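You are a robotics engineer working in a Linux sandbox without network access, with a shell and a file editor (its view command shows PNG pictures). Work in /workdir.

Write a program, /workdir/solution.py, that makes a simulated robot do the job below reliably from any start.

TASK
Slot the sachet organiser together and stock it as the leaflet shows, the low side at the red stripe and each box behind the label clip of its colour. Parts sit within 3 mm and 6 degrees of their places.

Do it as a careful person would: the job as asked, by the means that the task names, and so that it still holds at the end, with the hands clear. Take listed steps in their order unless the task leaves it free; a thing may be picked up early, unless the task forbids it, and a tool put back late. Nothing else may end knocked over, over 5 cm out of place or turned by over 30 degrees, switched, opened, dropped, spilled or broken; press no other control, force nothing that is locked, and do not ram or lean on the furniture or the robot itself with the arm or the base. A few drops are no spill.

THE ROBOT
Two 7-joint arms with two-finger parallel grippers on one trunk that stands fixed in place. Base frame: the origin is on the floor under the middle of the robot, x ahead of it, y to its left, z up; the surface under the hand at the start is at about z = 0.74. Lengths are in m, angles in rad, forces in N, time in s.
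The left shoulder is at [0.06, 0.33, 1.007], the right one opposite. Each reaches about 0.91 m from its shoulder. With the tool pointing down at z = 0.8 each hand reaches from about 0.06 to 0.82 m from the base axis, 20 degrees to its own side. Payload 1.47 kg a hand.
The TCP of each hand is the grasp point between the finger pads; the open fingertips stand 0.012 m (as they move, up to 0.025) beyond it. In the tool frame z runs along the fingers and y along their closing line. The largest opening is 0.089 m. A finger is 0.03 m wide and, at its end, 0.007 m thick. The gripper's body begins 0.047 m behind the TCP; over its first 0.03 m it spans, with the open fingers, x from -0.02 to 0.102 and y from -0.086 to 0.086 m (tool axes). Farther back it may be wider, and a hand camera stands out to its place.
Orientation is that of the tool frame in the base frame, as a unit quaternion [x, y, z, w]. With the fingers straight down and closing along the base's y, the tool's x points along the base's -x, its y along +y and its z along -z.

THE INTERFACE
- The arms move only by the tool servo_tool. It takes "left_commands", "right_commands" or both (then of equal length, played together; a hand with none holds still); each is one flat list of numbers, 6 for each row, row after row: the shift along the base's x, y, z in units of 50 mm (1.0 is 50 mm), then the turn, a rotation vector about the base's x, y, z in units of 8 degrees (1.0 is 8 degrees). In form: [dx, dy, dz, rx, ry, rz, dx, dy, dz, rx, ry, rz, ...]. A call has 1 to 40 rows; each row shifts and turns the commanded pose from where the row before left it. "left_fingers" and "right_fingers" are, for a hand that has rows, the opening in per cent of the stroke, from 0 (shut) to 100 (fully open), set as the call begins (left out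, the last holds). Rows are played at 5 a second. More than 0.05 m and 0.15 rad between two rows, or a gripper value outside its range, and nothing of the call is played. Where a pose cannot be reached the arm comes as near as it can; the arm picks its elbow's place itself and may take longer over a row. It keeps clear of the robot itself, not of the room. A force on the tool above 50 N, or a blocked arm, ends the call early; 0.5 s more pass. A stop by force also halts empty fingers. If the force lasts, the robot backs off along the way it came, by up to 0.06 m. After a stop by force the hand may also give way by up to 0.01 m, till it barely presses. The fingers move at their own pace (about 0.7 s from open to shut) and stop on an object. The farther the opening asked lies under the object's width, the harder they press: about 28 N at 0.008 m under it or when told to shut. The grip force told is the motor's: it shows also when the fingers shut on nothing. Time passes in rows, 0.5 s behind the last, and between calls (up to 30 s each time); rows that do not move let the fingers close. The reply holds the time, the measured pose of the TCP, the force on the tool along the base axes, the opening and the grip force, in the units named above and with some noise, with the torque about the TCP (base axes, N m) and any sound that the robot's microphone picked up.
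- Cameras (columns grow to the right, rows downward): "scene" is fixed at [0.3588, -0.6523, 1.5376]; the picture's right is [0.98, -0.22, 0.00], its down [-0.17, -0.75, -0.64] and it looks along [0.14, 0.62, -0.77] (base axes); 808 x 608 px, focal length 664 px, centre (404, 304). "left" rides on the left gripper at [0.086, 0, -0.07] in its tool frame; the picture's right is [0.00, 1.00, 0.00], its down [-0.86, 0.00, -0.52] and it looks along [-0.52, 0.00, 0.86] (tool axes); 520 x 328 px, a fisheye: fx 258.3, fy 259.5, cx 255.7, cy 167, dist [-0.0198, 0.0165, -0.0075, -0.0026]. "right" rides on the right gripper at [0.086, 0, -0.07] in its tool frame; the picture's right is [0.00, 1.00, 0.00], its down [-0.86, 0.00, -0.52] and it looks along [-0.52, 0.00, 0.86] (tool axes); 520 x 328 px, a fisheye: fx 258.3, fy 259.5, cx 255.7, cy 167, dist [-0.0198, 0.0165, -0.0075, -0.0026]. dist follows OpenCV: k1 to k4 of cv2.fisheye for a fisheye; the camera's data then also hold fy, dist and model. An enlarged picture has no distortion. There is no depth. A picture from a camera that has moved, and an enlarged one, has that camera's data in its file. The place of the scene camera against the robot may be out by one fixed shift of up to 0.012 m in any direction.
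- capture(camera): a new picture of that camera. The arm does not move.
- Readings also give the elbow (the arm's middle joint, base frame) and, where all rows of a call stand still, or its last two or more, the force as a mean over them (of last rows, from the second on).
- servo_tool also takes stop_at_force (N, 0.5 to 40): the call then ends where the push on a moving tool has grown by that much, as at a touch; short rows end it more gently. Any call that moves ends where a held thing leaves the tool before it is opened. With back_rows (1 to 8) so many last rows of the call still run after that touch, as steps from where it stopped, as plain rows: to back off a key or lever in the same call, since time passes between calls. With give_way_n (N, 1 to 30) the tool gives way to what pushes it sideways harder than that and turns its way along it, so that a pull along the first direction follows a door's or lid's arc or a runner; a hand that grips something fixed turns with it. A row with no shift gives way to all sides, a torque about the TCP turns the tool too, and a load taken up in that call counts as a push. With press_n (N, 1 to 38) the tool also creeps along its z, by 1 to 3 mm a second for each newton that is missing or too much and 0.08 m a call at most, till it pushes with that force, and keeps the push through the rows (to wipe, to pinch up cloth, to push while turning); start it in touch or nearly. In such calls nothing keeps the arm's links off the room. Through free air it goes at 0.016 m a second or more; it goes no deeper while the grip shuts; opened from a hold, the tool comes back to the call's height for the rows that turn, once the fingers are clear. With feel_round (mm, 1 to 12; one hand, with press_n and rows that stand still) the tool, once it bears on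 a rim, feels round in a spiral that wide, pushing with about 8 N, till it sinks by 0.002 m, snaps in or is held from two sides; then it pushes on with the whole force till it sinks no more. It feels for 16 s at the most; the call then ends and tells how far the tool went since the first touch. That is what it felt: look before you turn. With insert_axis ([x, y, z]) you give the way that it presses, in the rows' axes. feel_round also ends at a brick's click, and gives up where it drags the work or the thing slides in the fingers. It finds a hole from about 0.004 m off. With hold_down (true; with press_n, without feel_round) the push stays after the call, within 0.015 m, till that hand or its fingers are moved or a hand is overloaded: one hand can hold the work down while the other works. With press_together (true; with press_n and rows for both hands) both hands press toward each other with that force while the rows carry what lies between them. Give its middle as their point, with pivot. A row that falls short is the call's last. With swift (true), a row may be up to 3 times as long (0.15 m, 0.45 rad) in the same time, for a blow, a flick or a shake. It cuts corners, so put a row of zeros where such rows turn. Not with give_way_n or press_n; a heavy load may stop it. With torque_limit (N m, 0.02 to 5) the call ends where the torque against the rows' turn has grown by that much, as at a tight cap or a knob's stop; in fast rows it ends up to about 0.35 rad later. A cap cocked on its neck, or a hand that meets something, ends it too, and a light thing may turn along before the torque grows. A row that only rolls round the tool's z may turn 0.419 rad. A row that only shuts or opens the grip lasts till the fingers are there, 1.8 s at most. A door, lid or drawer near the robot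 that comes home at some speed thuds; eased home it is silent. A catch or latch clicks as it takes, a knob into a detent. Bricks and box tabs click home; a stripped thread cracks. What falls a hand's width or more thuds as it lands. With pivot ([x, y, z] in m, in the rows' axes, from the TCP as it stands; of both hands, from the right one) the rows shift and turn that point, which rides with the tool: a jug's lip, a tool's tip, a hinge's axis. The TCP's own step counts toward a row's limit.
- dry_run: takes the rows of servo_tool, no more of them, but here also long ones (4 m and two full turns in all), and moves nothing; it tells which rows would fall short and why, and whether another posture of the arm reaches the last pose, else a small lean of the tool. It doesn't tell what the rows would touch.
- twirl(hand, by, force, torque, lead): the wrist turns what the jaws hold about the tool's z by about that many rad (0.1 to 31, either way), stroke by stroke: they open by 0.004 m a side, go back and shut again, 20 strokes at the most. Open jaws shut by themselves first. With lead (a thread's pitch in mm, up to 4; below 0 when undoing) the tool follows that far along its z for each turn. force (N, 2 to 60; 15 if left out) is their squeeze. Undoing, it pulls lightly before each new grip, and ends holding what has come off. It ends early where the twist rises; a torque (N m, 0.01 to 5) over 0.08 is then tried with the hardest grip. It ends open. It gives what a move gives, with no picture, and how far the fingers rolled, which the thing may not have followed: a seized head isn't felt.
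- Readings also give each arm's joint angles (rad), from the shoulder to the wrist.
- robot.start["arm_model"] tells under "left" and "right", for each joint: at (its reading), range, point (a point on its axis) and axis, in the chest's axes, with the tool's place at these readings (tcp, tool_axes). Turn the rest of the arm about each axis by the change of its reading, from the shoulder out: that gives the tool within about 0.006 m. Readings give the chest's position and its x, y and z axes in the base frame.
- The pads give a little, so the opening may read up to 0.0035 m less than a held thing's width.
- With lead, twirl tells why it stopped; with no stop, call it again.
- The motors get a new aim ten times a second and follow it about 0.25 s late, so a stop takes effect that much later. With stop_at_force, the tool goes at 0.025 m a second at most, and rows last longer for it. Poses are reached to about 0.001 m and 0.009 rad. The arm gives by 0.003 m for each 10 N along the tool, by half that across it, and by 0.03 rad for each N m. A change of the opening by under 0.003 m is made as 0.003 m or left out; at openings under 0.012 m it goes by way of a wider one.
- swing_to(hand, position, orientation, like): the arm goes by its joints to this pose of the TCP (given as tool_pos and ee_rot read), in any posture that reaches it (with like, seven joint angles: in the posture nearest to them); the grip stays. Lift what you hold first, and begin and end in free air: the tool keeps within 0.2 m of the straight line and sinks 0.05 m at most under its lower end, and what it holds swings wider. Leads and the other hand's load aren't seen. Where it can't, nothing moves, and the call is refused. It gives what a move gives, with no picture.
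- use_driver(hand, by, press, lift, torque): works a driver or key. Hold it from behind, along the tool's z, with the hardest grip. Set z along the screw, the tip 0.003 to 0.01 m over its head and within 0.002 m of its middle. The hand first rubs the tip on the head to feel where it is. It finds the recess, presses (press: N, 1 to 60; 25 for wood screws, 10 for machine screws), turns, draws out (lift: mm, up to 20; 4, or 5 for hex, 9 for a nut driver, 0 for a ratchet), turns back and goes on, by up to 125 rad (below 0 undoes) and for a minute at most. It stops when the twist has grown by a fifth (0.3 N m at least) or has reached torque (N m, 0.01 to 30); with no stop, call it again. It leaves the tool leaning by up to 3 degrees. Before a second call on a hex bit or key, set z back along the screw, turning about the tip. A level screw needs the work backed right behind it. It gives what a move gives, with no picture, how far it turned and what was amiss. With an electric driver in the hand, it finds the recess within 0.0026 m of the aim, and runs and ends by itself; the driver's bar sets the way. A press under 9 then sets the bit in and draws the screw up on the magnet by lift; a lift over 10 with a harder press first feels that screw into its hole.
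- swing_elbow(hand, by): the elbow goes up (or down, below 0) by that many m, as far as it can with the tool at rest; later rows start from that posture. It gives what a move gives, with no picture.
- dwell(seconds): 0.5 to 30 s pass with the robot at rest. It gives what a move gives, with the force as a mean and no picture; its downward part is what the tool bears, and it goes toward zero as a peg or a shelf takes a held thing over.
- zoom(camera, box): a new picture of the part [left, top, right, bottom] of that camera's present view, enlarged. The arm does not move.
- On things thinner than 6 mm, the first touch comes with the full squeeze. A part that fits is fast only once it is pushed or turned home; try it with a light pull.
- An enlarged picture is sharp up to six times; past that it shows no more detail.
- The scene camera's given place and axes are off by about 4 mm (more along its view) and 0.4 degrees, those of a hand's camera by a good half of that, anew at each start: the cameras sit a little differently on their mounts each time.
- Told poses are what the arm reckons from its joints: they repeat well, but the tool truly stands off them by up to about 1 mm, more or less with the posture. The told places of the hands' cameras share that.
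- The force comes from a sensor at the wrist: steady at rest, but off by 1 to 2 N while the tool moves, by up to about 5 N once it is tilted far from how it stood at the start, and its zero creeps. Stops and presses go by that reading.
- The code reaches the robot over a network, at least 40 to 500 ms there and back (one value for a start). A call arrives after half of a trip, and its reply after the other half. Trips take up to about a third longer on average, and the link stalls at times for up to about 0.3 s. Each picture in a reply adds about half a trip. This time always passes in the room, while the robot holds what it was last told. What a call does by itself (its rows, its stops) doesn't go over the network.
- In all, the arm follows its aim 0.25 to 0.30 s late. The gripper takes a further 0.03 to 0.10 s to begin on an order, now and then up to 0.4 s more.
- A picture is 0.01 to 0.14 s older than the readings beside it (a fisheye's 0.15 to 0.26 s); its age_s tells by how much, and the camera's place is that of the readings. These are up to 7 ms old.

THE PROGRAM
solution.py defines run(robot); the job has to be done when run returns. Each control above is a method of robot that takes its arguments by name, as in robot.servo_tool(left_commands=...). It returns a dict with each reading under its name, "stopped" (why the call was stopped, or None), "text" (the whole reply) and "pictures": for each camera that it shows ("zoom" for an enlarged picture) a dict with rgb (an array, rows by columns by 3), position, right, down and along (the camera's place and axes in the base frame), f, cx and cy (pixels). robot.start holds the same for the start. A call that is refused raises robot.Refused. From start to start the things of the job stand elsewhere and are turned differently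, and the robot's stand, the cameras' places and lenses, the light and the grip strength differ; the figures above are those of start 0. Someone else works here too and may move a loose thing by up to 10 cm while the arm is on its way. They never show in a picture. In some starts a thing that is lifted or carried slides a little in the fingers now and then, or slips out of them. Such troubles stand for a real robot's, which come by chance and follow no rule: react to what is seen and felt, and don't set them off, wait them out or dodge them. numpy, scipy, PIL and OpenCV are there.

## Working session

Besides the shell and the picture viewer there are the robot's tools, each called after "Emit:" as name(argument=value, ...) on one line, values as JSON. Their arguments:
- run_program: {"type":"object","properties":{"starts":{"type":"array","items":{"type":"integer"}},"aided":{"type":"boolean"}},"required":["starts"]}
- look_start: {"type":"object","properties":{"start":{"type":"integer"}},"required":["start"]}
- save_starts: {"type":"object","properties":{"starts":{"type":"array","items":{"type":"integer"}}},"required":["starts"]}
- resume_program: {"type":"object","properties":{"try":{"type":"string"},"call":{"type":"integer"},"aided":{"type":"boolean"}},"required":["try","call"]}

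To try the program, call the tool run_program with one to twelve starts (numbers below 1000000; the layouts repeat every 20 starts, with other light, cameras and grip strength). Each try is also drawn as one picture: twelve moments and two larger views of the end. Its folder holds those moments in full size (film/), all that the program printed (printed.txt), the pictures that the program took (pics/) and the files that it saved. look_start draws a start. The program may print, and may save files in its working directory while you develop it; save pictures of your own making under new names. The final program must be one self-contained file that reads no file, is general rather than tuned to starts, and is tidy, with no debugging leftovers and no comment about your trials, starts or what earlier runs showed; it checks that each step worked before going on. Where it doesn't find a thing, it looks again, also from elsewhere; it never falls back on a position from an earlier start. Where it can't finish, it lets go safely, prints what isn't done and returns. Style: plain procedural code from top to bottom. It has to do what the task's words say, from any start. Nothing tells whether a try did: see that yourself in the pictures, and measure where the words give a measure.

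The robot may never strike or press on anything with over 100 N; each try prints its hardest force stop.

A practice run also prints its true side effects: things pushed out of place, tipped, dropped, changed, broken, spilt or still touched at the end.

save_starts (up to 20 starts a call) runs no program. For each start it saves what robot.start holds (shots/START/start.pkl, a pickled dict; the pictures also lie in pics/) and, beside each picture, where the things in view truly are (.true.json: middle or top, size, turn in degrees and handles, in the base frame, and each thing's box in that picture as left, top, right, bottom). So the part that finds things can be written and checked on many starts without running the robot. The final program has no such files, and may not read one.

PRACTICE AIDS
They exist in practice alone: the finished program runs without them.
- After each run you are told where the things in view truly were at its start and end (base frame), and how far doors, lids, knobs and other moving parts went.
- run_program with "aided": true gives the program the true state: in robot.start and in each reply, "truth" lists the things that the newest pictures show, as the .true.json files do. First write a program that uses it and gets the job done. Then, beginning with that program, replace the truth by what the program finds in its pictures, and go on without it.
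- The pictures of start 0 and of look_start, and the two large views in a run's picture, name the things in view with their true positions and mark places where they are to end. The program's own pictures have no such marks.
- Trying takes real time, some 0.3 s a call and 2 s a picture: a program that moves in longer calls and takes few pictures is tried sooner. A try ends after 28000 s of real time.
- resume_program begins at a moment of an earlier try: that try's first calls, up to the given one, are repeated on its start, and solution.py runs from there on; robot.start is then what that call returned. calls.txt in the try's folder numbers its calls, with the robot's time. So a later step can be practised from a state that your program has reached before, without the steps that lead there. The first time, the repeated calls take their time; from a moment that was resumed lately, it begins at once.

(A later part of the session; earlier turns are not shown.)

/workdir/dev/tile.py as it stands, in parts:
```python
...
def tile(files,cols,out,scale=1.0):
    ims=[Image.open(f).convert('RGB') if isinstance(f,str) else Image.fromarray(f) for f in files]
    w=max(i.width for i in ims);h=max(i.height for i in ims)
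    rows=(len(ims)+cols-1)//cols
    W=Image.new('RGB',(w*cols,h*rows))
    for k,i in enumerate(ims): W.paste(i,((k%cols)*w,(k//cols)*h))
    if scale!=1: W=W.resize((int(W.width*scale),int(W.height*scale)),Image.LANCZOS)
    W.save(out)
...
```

View /workdir/pics/t.png

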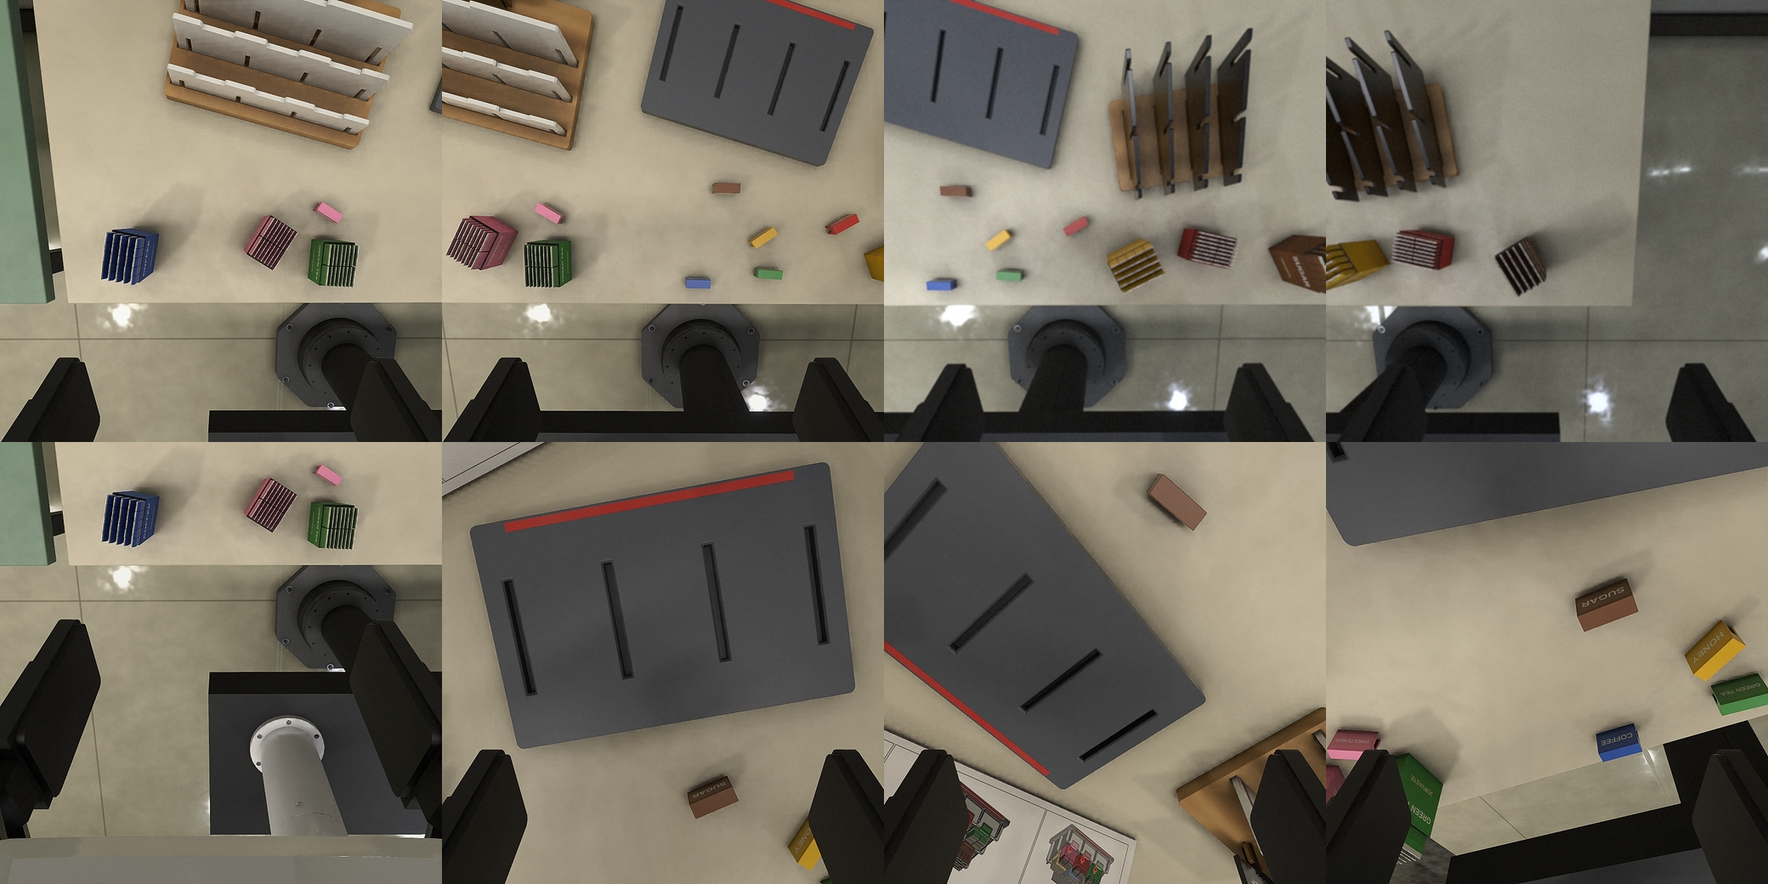

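```bash
cd /workdir; ls -la . dev runs; cat dev/p1_shapes.py
```

```text
.:
total 40
drwxr-xr-x  7 agent agent  4096 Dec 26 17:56 .
drwxr-xr-x 22 root  root   4096 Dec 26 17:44 ..
drwxr-xr-x  2 agent agent  4096 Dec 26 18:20 dev
drwxr-xr-x  2 agent agent  4096 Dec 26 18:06 pics
drwxr-xr-x 18 agent agent  4096 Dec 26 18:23 runs
drwxr-xr-x 22 agent agent  4096 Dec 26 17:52 shots
-rw-r--r--  1 agent agent 11417 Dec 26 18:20 solution.py
drwxr-xr-x  3 agent agent  4096 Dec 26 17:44 start0

dev:
total 28
drwxr-xr-x 2 agent agent 4096 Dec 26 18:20 .
drwxr-xr-x 7 agent agent 4096 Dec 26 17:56 ..
-rw-r--r-- 1 agent agent 1284 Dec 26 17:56 basic.py
-rw-r--r-- 1 agent agent 1908 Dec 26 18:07 meas.py
-rw-r--r-- 1 agent agent 7777 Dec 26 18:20 p1_shapes.py
-rw-r--r-- 1 agent agent  574 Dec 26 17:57 tile.py

runs:
total 72
drwxr-xr-x 18 agent agent 4096 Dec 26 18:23 .
drwxr-xr-x  7 agent agent 4096 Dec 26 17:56 ..
drwxr-xr-x  4 agent agent 4096 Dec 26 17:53 002_start0
drwxr-xr-x  4 agent agent 4096 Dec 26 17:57 003_start0
drwxr-xr-x  4 agent agent 4096 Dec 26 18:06 004_start0
drwxr-xr-x  4 agent agent 4096 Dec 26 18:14 005_start1
drwxr-xr-x  4 agent agent 4096 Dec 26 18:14 005_start13
drwxr-xr-x  4 agent agent 4096 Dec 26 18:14 005_start18
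drwxr-xr-x  4 agent agent 4096 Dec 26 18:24 006_start0
drwxr-xr-x  4 agent agent 4096 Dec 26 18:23 006_start10
drwxr-xr-x  4 agent agent 4096 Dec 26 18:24 006_start11
drwxr-xr-x  4 agent agent 4096 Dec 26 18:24 006_start12
drwxr-xr-x  4 agent agent 4096 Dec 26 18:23 006_start13
drwxr-xr-x  4 agent agent 4096 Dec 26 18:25 006_start15
drwxr-xr-x  4 agent agent 4096 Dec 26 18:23 006_start18
drwxr-xr-x  4 agent agent 4096 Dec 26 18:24 006_start3
drwxr-xr-x  4 agent agent 4096 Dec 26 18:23 006_start5
drwxr-xr-x  4 agent agent 4096 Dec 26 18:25 006_start7
"""Slots the sachet organiser together and stocks it, in the order of its leaflet.

Every thing is a small 3D model whose edges are fitted to pictures from the hand cameras.
Poses are 4 x 4 matrices in the robot's base frame. A model's origin is the middle of its
underside, its x runs along it and the fingers normally close along its y.
"""
from types import SimpleNamespace

import cv2
import numpy as np
from scipy.spatial import ConvexHull
from scipy.spatial.transform import Rotation

MM = 0.001
DEG = np.pi / 180
HANDS = ("left", "right")


# ---------------------------------------------------------------- poses

def shift(x=0.0, y=0.0, z=0.0):
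    pose = np.eye(4)
    pose[:3, 3] = x, y, z
    return pose


def turn(x=0.0, y=0.0, z=0.0):
    pose = np.eye(4)
    pose[:3, :3] = Rotation.from_rotvec([x, y, z]).as_matrix()
    return pose


def nudge(step):
    """The pose of a shift (first three numbers) and a turn (last three)."""
    return shift(*step[:3]) @ turn(*step[3:])


def difference(a, b):
    """The nudge that takes pose a to pose b, in a's own axes."""
    between = inverse(a) @ b
    return np.r_[between[:3, 3], Rotation.from_matrix(between[:3, :3]).as_rotvec()]


def inverse(pose):
    return np.linalg.inv(pose)


def apply(pose, points):
    return points @ pose[:3, :3].T + pose[:3, 3]


def unit(vectors):
    return vectors / np.maximum(np.linalg.norm(vectors, axis=-1, keepdims=True), 1e-12)


def heading(pose):
    return np.arctan2(pose[1, 0], pose[0, 0])


def wrap(angle):
    return (angle + np.pi) % (2 * np.pi) - np.pi


def pointing_down(yaw, lean=0.0):
    """Fingers down with the camera on the side of yaw; a positive lean raises the camera."""
    return turn(z=yaw) @ turn(x=np.pi) @ turn(y=lean)


# ---------------------------------------------------------------- models (drawn in mm)

SLOTS_X = (-106.5, -35.5, 35.5, 106.5)
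CELLS_X = (-71.0, 0.0, 71.0)
RAILS_Y = (-57.0, 0.0, 57.0)
RAIL_HEIGHTS = (50.0, 68.0, 86.0)
BASE_TOP = 14.0
TAB = 8.0
RECESS = 5.0


def block(x, y, z):
    return np.array([(i, j, k) for i in x for j in y for k in z], float)


def planes_of(corners):
    """The faces of a convex solid as rows (normal, offset), padded to eight; inside is negative."""
    faces = np.unique(np.round(ConvexHull(corners).equations, 6) + 0.0, axis=0)
    return np.resize(faces, (8, 4))


def model(edges, pieces, hulls):
    """Edges as closely spaced points, fine convex pieces for hiding them, rough hulls for the rest."""
    points, directions, spans = [], [], []
    for a, b in np.array(edges, float):
        length = np.linalg.norm(b - a)
        count = max(2, int(length / 3))
        if length > 2.5:
            points += [a + (b - a) * t for t in np.linspace(1.2 / length, 1 - 1.2 / length, count)]
            directions += [(b - a) / length] * count
    return SimpleNamespace(
        points=np.array(points) * MM, directions=np.array(directions),
        pieces=np.array([planes_of(piece * MM) for piece in pieces]),
        hulls=np.array([planes_of(hull * MM) for hull in hulls]),
        corners=np.concatenate(hulls) * MM)


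def outline(x, y, z, corner=0.0):
    """The straight sides of a level rectangle with rounded corners."""
    return ([[(x[0] + corner, j, z), (x[1] - corner, j, z)] for j in y]
            + [[(i, y[0] + corner, z), (i, y[1] - corner, z)] for i in x])


def block_edges(x, y, z):
    upright = [[(i, j, z[0]), (i, j, z[1])] for i in x for j in y]
    return outline(x, y, z[0]) + outline(x, y, z[1]) + upright


def plate_model(under, over, hull):
    """A 5 mm plate between two profiles of (x, z) points, both drawn from left to right."""
    ring = under + over[::-1]
    edges = [[(x, -2.5, z), (x, 2.5, z)] for x, z in ring]
    for (x0, z0), (x1, z1) in zip(ring, ring[1:] + ring[:1]):
        edges += [[(x0, y, z0), (x1, y, z1)] for y in (-2.5, 2.5)]
    cuts = sorted({x for x, _ in ring})
    pieces = []
    for left, right in zip(cuts, cuts[1:]):
        pieces.append(np.array([
            (x, y, np.interp(x, *np.transpose(profile)))
            for x in (left + 0.01, right - 0.01) for y in (-2.5, 2.5) for profile in (under, over)]))
    return model(edges, pieces, [np.array([(x, y, z) for x, z in hull for y in (-2.5, 2.5)], float)])


def notch(x, width, floor, rim):
    """Profile points of a notch with a 2 mm lead-in; rim gives the edge's height at an x."""
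    a, b = x - width / 2, x + width / 2
    lead = 2 * np.sign(floor - rim(x))
    return [(a - 2, rim(a - 2)), (a, rim(a) + lead), (a, floor),
            (b, floor), (b, rim(b) + lead), (b + 2, rim(b + 2))]


def wall_top(x):
    return TAB + 68 + x * 18 / 57


def wall_model():
    under = [(-70, TAB), (-40, TAB), (-40, 1.5), (-38.5, 0), (38.5, 0), (40, 1.5), (40, TAB), (70, TAB)]
    over = [(-70, wall_top(-70) - 2), (-68, wall_top(-68))]
    for x, height in zip(RAILS_Y, RAIL_HEIGHTS):
        over += notch(x, 6, TAB + height / 2 - 0.5, wall_top)
    over += [(68, wall_top(68)), (70, wall_top(70) - 2)]
    return plate_model(under, over, [(-70, 0), (70, 0), (70, wall_top(68)), (-70, wall_top(-70))])


def rail_model(height, recesses, width):
    under, over = [(-120, 2), (-118, 0)], [(-120, height - 2), (-118, height)]
    for x in SLOTS_X:
        under += notch(x, 6, height / 2 + 0.5, lambda _: 0)
    for x in recesses:
        over += notch(x, width, height - RECESS, lambda _: height)
    under += [(118, 0), (120, 2)]
    over += [(118, height), (120, height - 2)]
    return plate_model(under, over, [(-120, 0), (120, 0), (120, height), (-120, height)])


def blocks_model(*blocks):
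    solids = [block(*ranges) for ranges in blocks]
    return model([edge for ranges in blocks for edge in block_edges(*ranges)], solids, solids)


def box_model(body, height):
    """A carton; the sachets that stand out of it hide things but give no edges."""
    carton = (-20, 20), (-28, 28), (0, body)
    solids = [block(*carton), block((-18, 18), (-26.5, 26.5), (body, height))]
    return model(block_edges(*carton), solids, solids)


def board_model(length, width, height, marks=()):
    x, y = (-length / 2, length / 2), (-width / 2, width / 2)
    solids = [block(x, y, (0, height))]
    return model(outline(x, y, height, 6) + list(marks), solids, solids)


def base_model():
    marks = outline((-100, 100), (-78, -72), BASE_TOP)[1:]
    for x in SLOTS_X:
        marks += outline((x - 4.4, x + 4.4), (-41.9, 41.9), BASE_TOP)
        marks += outline((x - 2.9, x + 2.9), (-40.4, 40.4), BASE_TOP - 1.5)
    base = board_model(250, 160, BASE_TOP, marks)
    base.pieces[:, :, 3] += 1.5 * MM
    return base


MODELS = {
    "base": base_model(),
    "wall rack": board_model(110, 160, 16),
    "rail rack": board_model(256, 156, 16),
    "wall": wall_model(),
    "low rail": rail_model(RAIL_HEIGHTS[0], CELLS_X, 35.4),
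    "medium rail": rail_model(RAIL_HEIGHTS[1], CELLS_X, 35.4),
    "tall rail": rail_model(RAIL_HEIGHTS[2], (0,), 61.4),
    "header": blocks_model(((-30, 30), (-6, 6), (0, 30)), ((-70, 70), (-2.5, 2.5), (30, 75))),
    "clip": blocks_model(((-17, 17), (-6, 6), (0, 22))),
    "short box": box_model(60, 75),
    "tall box": box_model(90, 113),
}

# What the two racks hold, and where.
RACKS = {
    "wall rack": [(f"wall {i + 1}", "wall", shift(0, y * MM, 8 * MM)) for i, y in enumerate((60, 20, -20, -60))],
    "rail rack": [("low rail", "low rail", shift(0, -60 * MM, 4 * MM)),
                  ("medium rail", "medium rail", shift(0, -20 * MM, 4 * MM)),
                  ("tall rail", "tall rail", shift(0, 20 * MM, 4 * MM)),
                  ("header", "header", shift(0, 60 * MM, 16 * MM))],
}

# The leaflet's plan, left to right as seen from the red stripe.
FRONT_ROW = ("green", "red", "pink")
BACK_ROW = ("brown", "blue", "yellow")
```

```bash
cd /workdir; cat solution.py; cat dev/tile.py; cat dev/meas.py
```

```text
"""Slots the sachet organiser together and stocks it, in the order of its leaflet.

Every thing is a small 3D model whose edges are fitted to pictures from the hand cameras.
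Poses are 4 x 4 matrices in the robot's base frame. A model's origin is the middle of its
underside, its x runs along it and the fingers normally close along its y.
"""
from types import SimpleNamespace

import cv2
import numpy as np
from scipy.spatial import ConvexHull
from scipy.spatial.transform import Rotation

MM = 0.001
DEG = np.pi / 180
HANDS = ("left", "right")


# ---------------------------------------------------------------- poses

def shift(x=0.0, y=0.0, z=0.0):
    pose = np.eye(4)
    pose[:3, 3] = x, y, z
    return pose


def turn(x=0.0, y=0.0, z=0.0):
    pose = np.eye(4)
    pose[:3, :3] = Rotation.from_rotvec([x, y, z]).as_matrix()
    return pose


def nudge(step):
    """The pose of a shift (first three numbers) and a turn (last three)."""
    return shift(*step[:3]) @ turn(*step[3:])


def difference(a, b):
    """The nudge that takes pose a to pose b, in a's own axes."""
    between = inverse(a) @ b
    return np.r_[between[:3, 3], Rotation.from_matrix(between[:3, :3]).as_rotvec()]


def inverse(pose):
    return np.linalg.inv(pose)


def apply(pose, points):
    return points @ pose[:3, :3].T + pose[:3, 3]


def unit(vectors):
    return vectors / np.maximum(np.linalg.norm(vectors, axis=-1, keepdims=True), 1e-12)


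def heading(pose):
    return np.arctan2(pose[1, 0], pose[0, 0])


def wrap(angle):
    return (angle + np.pi) % (2 * np.pi) - np.pi


def pointing_down(yaw, lean=0.0):
    """Fingers down with the camera on the side of yaw; a positive lean raises the camera."""
    return turn(z=yaw) @ turn(x=np.pi) @ turn(y=lean)


# ---------------------------------------------------------------- models (drawn in mm)

SLOTS_X = (-106.5, -35.5, 35.5, 106.5)
CELLS_X = (-71.0, 0.0, 71.0)
RAILS_Y = (-57.0, 0.0, 57.0)
RAIL_HEIGHTS = (50.0, 68.0, 86.0)
BASE_TOP = 14.0
TAB = 8.0
RECESS = 5.0


def block(x, y, z):
    return np.array([(i, j, k) for i in x for j in y for k in z], float)


def planes_of(corners):
    """The faces of a convex solid as rows (normal, offset), padded to eight; inside is negative."""
    faces = np.unique(np.round(ConvexHull(corners).equations, 6) + 0.0, axis=0)
    return np.resize(faces, (8, 4))


def model(edges, pieces, hulls):
    """Edges as closely spaced points, fine convex pieces for hiding them, rough hulls for the rest."""
    points, directions, spans = [], [], []
    for a, b in np.array(edges, float):
        length = np.linalg.norm(b - a)
        count = max(2, int(length / 3))
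        if length > 2.5:
            points += [a + (b - a) * t for t in np.linspace(1.2 / length, 1 - 1.2 / length, count)]
            directions += [(b - a) / length] * count
    return SimpleNamespace(
        points=np.array(points) * MM, directions=np.array(directions),
        pieces=np.array([planes_of(piece * MM) for piece in pieces]),
        hulls=np.array([planes_of(hull * MM) for hull in hulls]),
        corners=np.concatenate(hulls) * MM)


def outline(x, y, z, corner=0.0):
    """The straight sides of a level rectangle with rounded corners."""
    return ([[(x[0] + corner, j, z), (x[1] - corner, j, z)] for j in y]
            + [[(i, y[0] + corner, z), (i, y[1] - corner, z)] for i in x])


def block_edges(x, y, z):
    upright = [[(i, j, z[0]), (i, j, z[1])] for i in x for j in y]
    return outline(x, y, z[0]) + outline(x, y, z[1]) + upright


def plate_model(under, over, hull):
    """A 5 mm plate between two profiles of (x, z) points, both drawn from left to right."""
    ring = under + over[::-1]
    edges = [[(x, -2.5, z), (x, 2.5, z)] for x, z in ring]
    for (x0, z0), (x1, z1) in zip(ring, ring[1:] + ring[:1]):
        edges += [[(x0, y, z0), (x1, y, z1)] for y in (-2.5, 2.5)]
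    cuts = sorted({x for x, _ in ring})
    pieces = []
    for left, right in zip(cuts, cuts[1:]):
        pieces.append(np.array([
            (x, y, np.interp(x, *np.transpose(profile)))
            for x in (left + 0.01, right - 0.01) for y in (-2.5, 2.5) for profile in (under, over)]))
    return model(edges, pieces, [np.array([(x, y, z) for x, z in hull for y in (-2.5, 2.5)], float)])


def notch(x, width, floor, rim):
    """Profile points of a notch with a 2 mm lead-in; rim gives the edge's height at an x."""
    a, b = x - width / 2, x + width / 2
    lead = 2 * np.sign(floor - rim(x))
    return [(a - 2, rim(a - 2)), (a, rim(a) + lead), (a, floor),
            (b, floor), (b, rim(b) + lead), (b + 2, rim(b + 2))]


def wall_top(x):
    return TAB + 68 + x * 18 / 57


def wall_model():
    under = [(-70, TAB), (-40, TAB), (-40, 1.5), (-38.5, 0), (38.5, 0), (40, 1.5), (40, TAB), (70, TAB)]
    over = [(-70, wall_top(-70) - 2), (-68, wall_top(-68))]
    for x, height in zip(RAILS_Y, RAIL_HEIGHTS):
        over += notch(x, 6, TAB + height / 2 - 0.5, wall_top)
    over += [(68, wall_top(68)), (70, wall_top(70) - 2)]
    return plate_model(under, over, [(-70, 0), (70, 0), (70, wall_top(68)), (-70, wall_top(-70))])


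def rail_model(height, recesses, width):
    under, over = [(-120, 2), (-118, 0)], [(-120, height - 2), (-118, height)]
    for x in SLOTS_X:
        under += notch(x, 6, height / 2 + 0.5, lambda _: 0)
    for x in recesses:
        over += notch(x, width, height - RECESS, lambda _: height)
    under += [(118, 0), (120, 2)]
    over += [(118, height), (120, height - 2)]
    return plate_model(under, over, [(-120, 0), (120, 0), (120, height), (-120, height)])


def blocks_model(*blocks):
    solids = [block(*ranges) for ranges in blocks]
    return model([edge for ranges in blocks for edge in block_edges(*ranges)], solids, solids)


def box_model(body, height):
    """A carton; the sachets that stand out of it hide things but give no edges."""
    carton = (-20, 20), (-28, 28), (0, body)
    solids = [block(*carton), block((-18, 18), (-26.5, 26.5), (body, height))]
    return model(block_edges(*carton), solids, solids)


def board_model(length, width, height, marks=()):
    x, y = (-length / 2, length / 2), (-width / 2, width / 2)
    solids = [block(x, y, (0, height))]
    return model(outline(x, y, height, 6) + list(marks), solids, solids)


def base_model():
    marks = outline((-100, 100), (-78, -72), BASE_TOP)[1:]
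    for x in SLOTS_X:
        marks += outline((x - 4.4, x + 4.4), (-41.9, 41.9), BASE_TOP)
        marks += outline((x - 2.9, x + 2.9), (-40.4, 40.4), BASE_TOP - 1.5)
    base = board_model(250, 160, BASE_TOP, marks)
    base.pieces[:, :, 3] += 1.5 * MM
    return base


MODELS = {
    "base": base_model(),
    "wall rack": board_model(110, 160, 16),
    "rail rack": board_model(256, 156, 16),
    "wall": wall_model(),
    "low rail": rail_model(RAIL_HEIGHTS[0], CELLS_X, 35.4),
    "medium rail": rail_model(RAIL_HEIGHTS[1], CELLS_X, 35.4),
    "tall rail": rail_model(RAIL_HEIGHTS[2], (0,), 61.4),
    "header": blocks_model(((-30, 30), (-6, 6), (0, 30)), ((-70, 70), (-2.5, 2.5), (30, 75))),
    "clip": blocks_model(((-17, 17), (-6, 6), (0, 22))),
    "short box": box_model(60, 75),
    "tall box": box_model(90, 113),
}

# What the two racks hold, and where.
RACKS = {
    "wall rack": [(f"wall {i + 1}", "wall", shift(0, y * MM, 8 * MM)) for i, y in enumerate((60, 20, -20, -60))],
    "rail rack": [("low rail", "low rail", shift(0, -60 * MM, 4 * MM)),
                  ("medium rail", "medium rail", shift(0, -20 * MM, 4 * MM)),
                  ("tall rail", "tall rail", shift(0, 20 * MM, 4 * MM)),
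                  ("header", "header", shift(0, 60 * MM, 16 * MM))],
}

# The leaflet's plan, left to right as seen from the red stripe.
FRONT_ROW = ("green", "red", "pink")
BACK_ROW = ("brown", "blue", "yellow")
UPPER_ARM, FOREARM = np.hypot(0.293, 0.0525), np.hypot(0.3425, 0.0775)
UPPER_ARM_KINK, FOREARM_KINK = np.arctan2(0.0525, 0.293), np.arctan2(0.0775, 0.3425)
WRIST_OFFSET, WRIST_TO_TCP = 0.076, 0.2468
SH={'left':np.array([0.06,0.33,1.007]),'right':np.array([0.06,-0.33,1.007])}
def posture(hand, tool):
    side, along = tool[..., :3, 0], tool[..., :3, 2]
    wrist = tool[..., :3, 3] - WRIST_TO_TCP * along - SH[hand]
    forearm = unit(wrist * [1, 1, 0])
    for _ in range(6):
        offset = unit(forearm - along * np.sum(forearm * along, -1, keepdims=True))
        x, y, z = np.moveaxis(wrist - WRIST_OFFSET * offset, -1, 0)
        azimuth, span = np.arctan2(y, x), np.sqrt(x * x + y * y + z * z)
        bend = np.arccos(np.clip((span ** 2 - UPPER_ARM ** 2 - FOREARM ** 2) / (2 * UPPER_ARM * FOREARM), -1, 1))
        lift = (np.arctan2(np.hypot(x, y), z) - UPPER_ARM_KINK
                - np.arctan2(FOREARM * np.sin(bend), UPPER_ARM + FOREARM * np.cos(bend)))
        elbow = bend + UPPER_ARM_KINK + FOREARM_KINK
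        pitch = lift + elbow
        forearm = np.stack([np.sin(pitch) * np.cos(azimuth), np.sin(pitch) * np.sin(azimuth), np.cos(pitch)], -1)
    across = np.stack([-np.sin(azimuth), np.cos(azimuth), 0 * azimuth], -1)
    def angle(a,b,ax): return np.arctan2(np.sum(np.cross(a,b)*ax,-1),np.sum(a*b,-1))
    sign = 1 if hand=='right' else -1
    return np.stack([sign*azimuth, lift, 0*lift, elbow, sign*angle(across, np.cross(forearm, along), forearm),
        np.arccos(np.clip(np.sum(forearm*along,-1),-1,1)), sign*angle(offset, side, along)],-1), span
import pickle,time
def run(robot):
    log=open('log.txt','w'); views=[]; last=dict(robot.start)
    def swing(h,T):
        q,span=posture(h,T); t=time.time(); t0=last['time']
        try: r=robot.swing_to(hand=h,position=T[:3,3].tolist(),orientation=Rotation.from_matrix(T[:3,:3]).as_quat().tolist(),like=np.clip(q,-3.05,3.05).tolist())
        except robot.Refused as e:
            print(h,'REFUSED',T[:3,3].round(3),q.round(2),span.round(3),e,file=log,flush=True); return False
        last.update(r); d=difference(T,tool(h))
        print(h,T[:3,3].round(3),'span %.3f'%span,q.round(2),'got',np.round(r[h+'_joint angles'],2),'err',(d[:3]*1e3).round(1),(d[3:]/DEG).round(2),r['stopped'],'%.1fs real %.1f'%(r['time']-t0,time.time()-t),file=log,flush=True)
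        return True
    def tool(h):
        T=shift(*last[h+'_tool_pos']); T[:3,:3]=Rotation.from_quat(last[h+'_ee_rot']).as_matrix(); return T
    def zoom(h,box,tag):
        p=robot.zoom(camera=h,box=box)['pictures']['zoom']; p.update(hand=h,tool=tool(h),opening=last[h+'_width'],tag=tag); views.append(p)
    def park(h):
        s=1 if h=='left' else -1
        swing(h,shift(0.25,s*0.62,1.08)@pointing_down(s*57*DEG))
    B=np.array([t for t in robot.start['truth'] if t['name']=='organiser base'][0]['centre'])
    park('right')
    for h,s in (('left',1),('right',-1)):
        for y in (0.14,0.44):
            swing(h,shift(0.44,s*y,1.12)@pointing_down(0,18*DEG))
            zoom(h,[105,109,407,111],'survey')
        zoom(h,[106,240,406,242],'fingers')
        az=np.arctan2(B[1]-SH[h][1],B[0]-SH[h][0]); rad=np.hypot(*(B-SH[h])[:2])
        c=B-max(0,rad-0.62)*np.array([np.cos(az),np.sin(az),0])
        for yaw,lean,back,z in ((0,25,0.0,0.92),(-120,0,0,0.93),(120,0,0,0.93),(0,-10,0.05,0.9)):
            if swing(h,shift(c[0]-back*np.cos(az),c[1]-back*np.sin(az),z)@pointing_down(az+yaw*DEG,lean*DEG)):
                zoom(h,[116,149,396,151],'cal')
        zoom(h,[116,149,396,151],'again')
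        park(h)
    pickle.dump(dict(views=views,start=robot.start),open('views.pkl','wb'))
import sys
from PIL import Image
def tile(files,cols,out,scale=1.0):
    ims=[Image.open(f).convert('RGB') if isinstance(f,str) else Image.fromarray(f) for f in files]
    w=max(i.width for i in ims);h=max(i.height for i in ims)
    rows=(len(ims)+cols-1)//cols
    W=Image.new('RGB',(w*cols,h*rows))
    for k,i in enumerate(ims): W.paste(i,((k%cols)*w,(k//cols)*h))
    if scale!=1: W=W.resize((int(W.width*scale),int(W.height*scale)),Image.LANCZOS)
    W.save(out)
if __name__=='__main__':
    tile(sys.argv[3:],int(sys.argv[1]),'/workdir/pics/t.png',float(sys.argv[2]))
import numpy as np, json, cv2
from PIL import Image
from scipy import ndimage as ni
P='runs/004_start0/pics/'
def load(f):
    d=json.load(open(f+'.json')); d={k:(np.array(v) if isinstance(v,list) else v) for k,v in d.items()}
    d['rgb']=np.array(Image.open(f+'.png').convert('RGB')); return d
def proj(p,X):
    d=np.array(X)-p['position']; z=d@p['along']
    return np.stack([p['cx']+p['f']*(d@p['right'])/z,p['cy']+p['f']*(d@p['down'])/z],-1)
def face(X,sc):
    v=np.array(X)-sc['position']; v/=np.linalg.norm(v)
    x=-np.cross(v,[0,0,1.]); x/=np.linalg.norm(x)
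    return np.array([x,v,np.cross(x,v)]).T
def rect(p,O,ex,ey,xr,yr,s):
    xs=np.arange(xr[0],xr[1],s); ys=np.arange(yr[0],yr[1],s)
    X=O+xs[None,:,None]*ex/1000+ys[:,None,None]*ey/1000
    u=proj(p,X).astype(np.float32)-0.5
    return cv2.remap(p['rgb'],u[...,0],u[...,1],cv2.INTER_CUBIC)
def outline(img,mask,s,x0,y0,eps=0.25):
    c=max(cv2.findContours(mask.astype(np.uint8),cv2.RETR_EXTERNAL,cv2.CHAIN_APPROX_NONE)[0],key=cv2.contourArea)
    return cv2.approxPolyDP(c,eps/s,True)[:,0]*s+[x0,y0]
if __name__=='__main__':
    s=0.05
    for f,X,kind in [('015',[0.56,-0.30,1.02],'d'),('017',[0.56,-0.30,1.02],'d'),('016',[0.56,-0.30,1.02],'d'),('060',[0.48,-0.1,1.0],'w'),('061',[0.48,-0.1,1.0],'w'),('083',[0.48,-0.1,1.0],'w'),('107',[0.48,-0.1,1.0],'w'),('130',[0.48,-0.1,1.0],'d'),('036',[0.5,-0.35,1.05],'b')]:
        p=load(P+f+'_zoom'); R=face(X,p)
        img=rect(p,np.array(X),-R[:,0],R[:,2],(-130,130),(-40,100),s).astype(float)
        g=img.mean(2); sat=img.max(2)-img.min(2)
        m={'d':(g<60)&(sat<12)&(g>5)&(img[...,2]>=img[...,0]),'w':(g>125)&(sat<12),'b':(img[...,0]>img[...,2]+35)&(g<110)&(img[...,1]>0.5*img[...,0])}[kind]
        m=ni.binary_opening(m,iterations=4)
        o=outline(img,m,s,-130,-40)
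        print(f,' '.join('%.1f,%.1f'%tuple(q) for q in o if kind=='b' or abs(q[0])>17 or q[1]>30)[:1100])
```

View /workdir/start0/pics/000_scene.png

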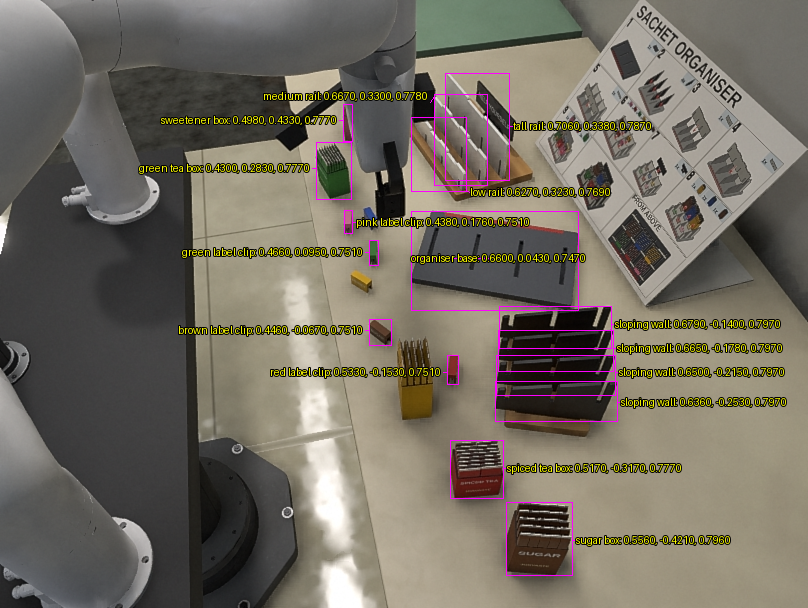

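```bash
cd /workdir; cat > dev/data.py <<'E'
import pickle,glob,numpy as np
def load(s): return pickle.load(open(glob.glob(f'/workdir/runs/006_start{s}/views.pkl')[0],'rb'))
STARTS=[0,3,5,7,10,11,12,13,15,18]
E
python3 - <<'E'
import sys; sys.path.insert(0,'dev')
from data import *; from tile import tile
ims=[]
for s in (3,7,12):
    d=load(s); v=[x for x in d['views'] if x['tag']=='survey']
    ims+=[v[1]['rgb'],v[0]['rgb'],v[2]['rgb'],v[3]['rgb']]
tile(ims,4,'pics/t.png',0.9)
print(d['views'][0].keys()); print(d['start'].keys()); print(d['start']['truth'][0])
E
```

```text
dict_keys(['position', 'right', 'down', 'along', 'f', 'cx', 'cy', 'age_s', 'rgb', 'hand', 'tool', 'opening', 'tag'])
dict_keys(['stopped', 'text', 'time', 'left_tool_pos', 'left_ee_rot', 'left_ft_force', 'left_wrist_torque', 'left_width', 'left_gripper_force', 'left_joint angles', 'left_elbow', 'right_tool_pos', 'right_ee_rot', 'right_ft_force', 'right_wrist_torque', 'right_width', 'right_gripper_force', 'right_joint angles', 'right_elbow', 'chest position', 'chest axes', 'truth', 'pictures', 'arm_model'])
{'name': 'organiser base', 'centre': [0.681, 0.03, 0.747], 'size': [0.25, 0.16, 0.014], 'yaw': 74.0, 'tilt': 0, 'foot_top_z': [0.74, 0.754]}
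```

View /workdir/pics/t.png

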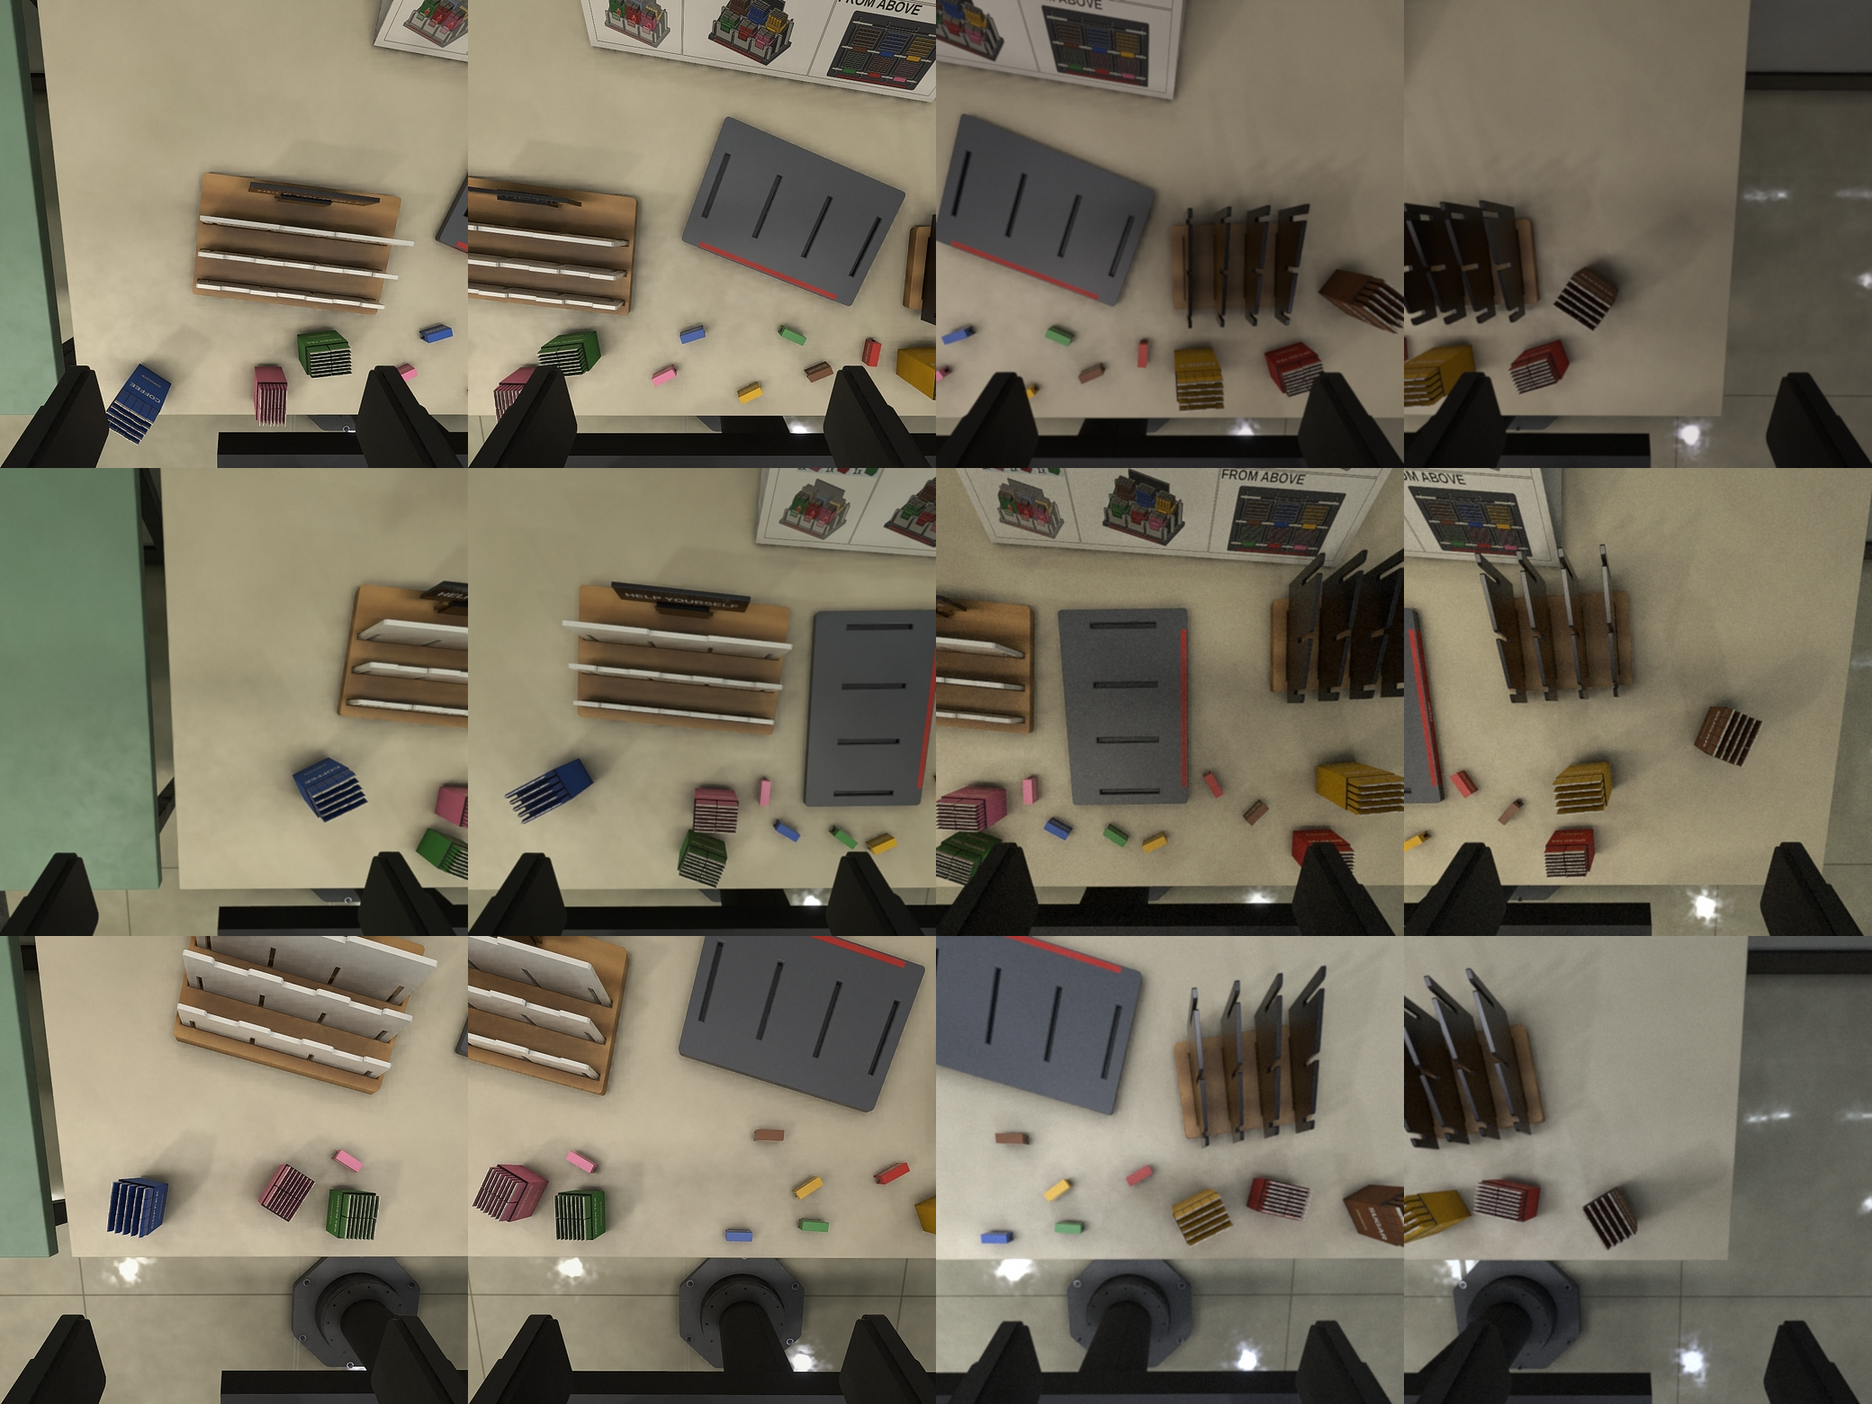

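```bash
cd /workdir; cat runs/005_start1/calls.txt | cut -c1-110 | head -60; ls runs/005_start1/pics | grep png | tr '\n' ' '; python3 dev/tile.py 5 0.7 $(ls runs/005_start1/pics/*zoom.png | head -15)
```

```text
1 2.8 s servo_tool
2 4.2 s servo_tool
3 7.6 s servo_tool
4 9.4 s servo_tool
5 11.2 s servo_tool
6 11.3 s zoom
7 13.2 s servo_tool
8 16.6 s servo_tool
9 18.1 s servo_tool
10 18.2 s zoom
11 21.9 s servo_tool
12 25.2 s servo_tool
13 25.4 s zoom
14 26.9 s servo_tool
15 27.1 s zoom
16 29.9 s servo_tool
17 30.0 s zoom
18 32.4 s servo_tool
19 35.6 s servo_tool
20 35.7 s zoom
21 35.9 s zoom
22 36.1 s zoom
23 36.2 s zoom
24 40.2 s servo_tool
25 42.6 s servo_tool
26 44.1 s servo_tool
27 44.2 s zoom
28 46.7 s servo_tool
29 50.9 s servo_tool
30 52.3 s servo_tool
31 52.4 s zoom
32 56.7 s servo_tool
33 60.5 s servo_tool
34 62.1 s servo_tool
35 62.2 s zoom
000_left.png 000_right.png 000_scene.png 007_zoom.png 012_zoom.png 017_zoom.png 019_zoom.png 021_zoom.png 025_zoom.png 026_zoom.png 027_zoom.png 028_zoom.png 033_zoom.png 039_zoom.png 044_zoom.png 
```

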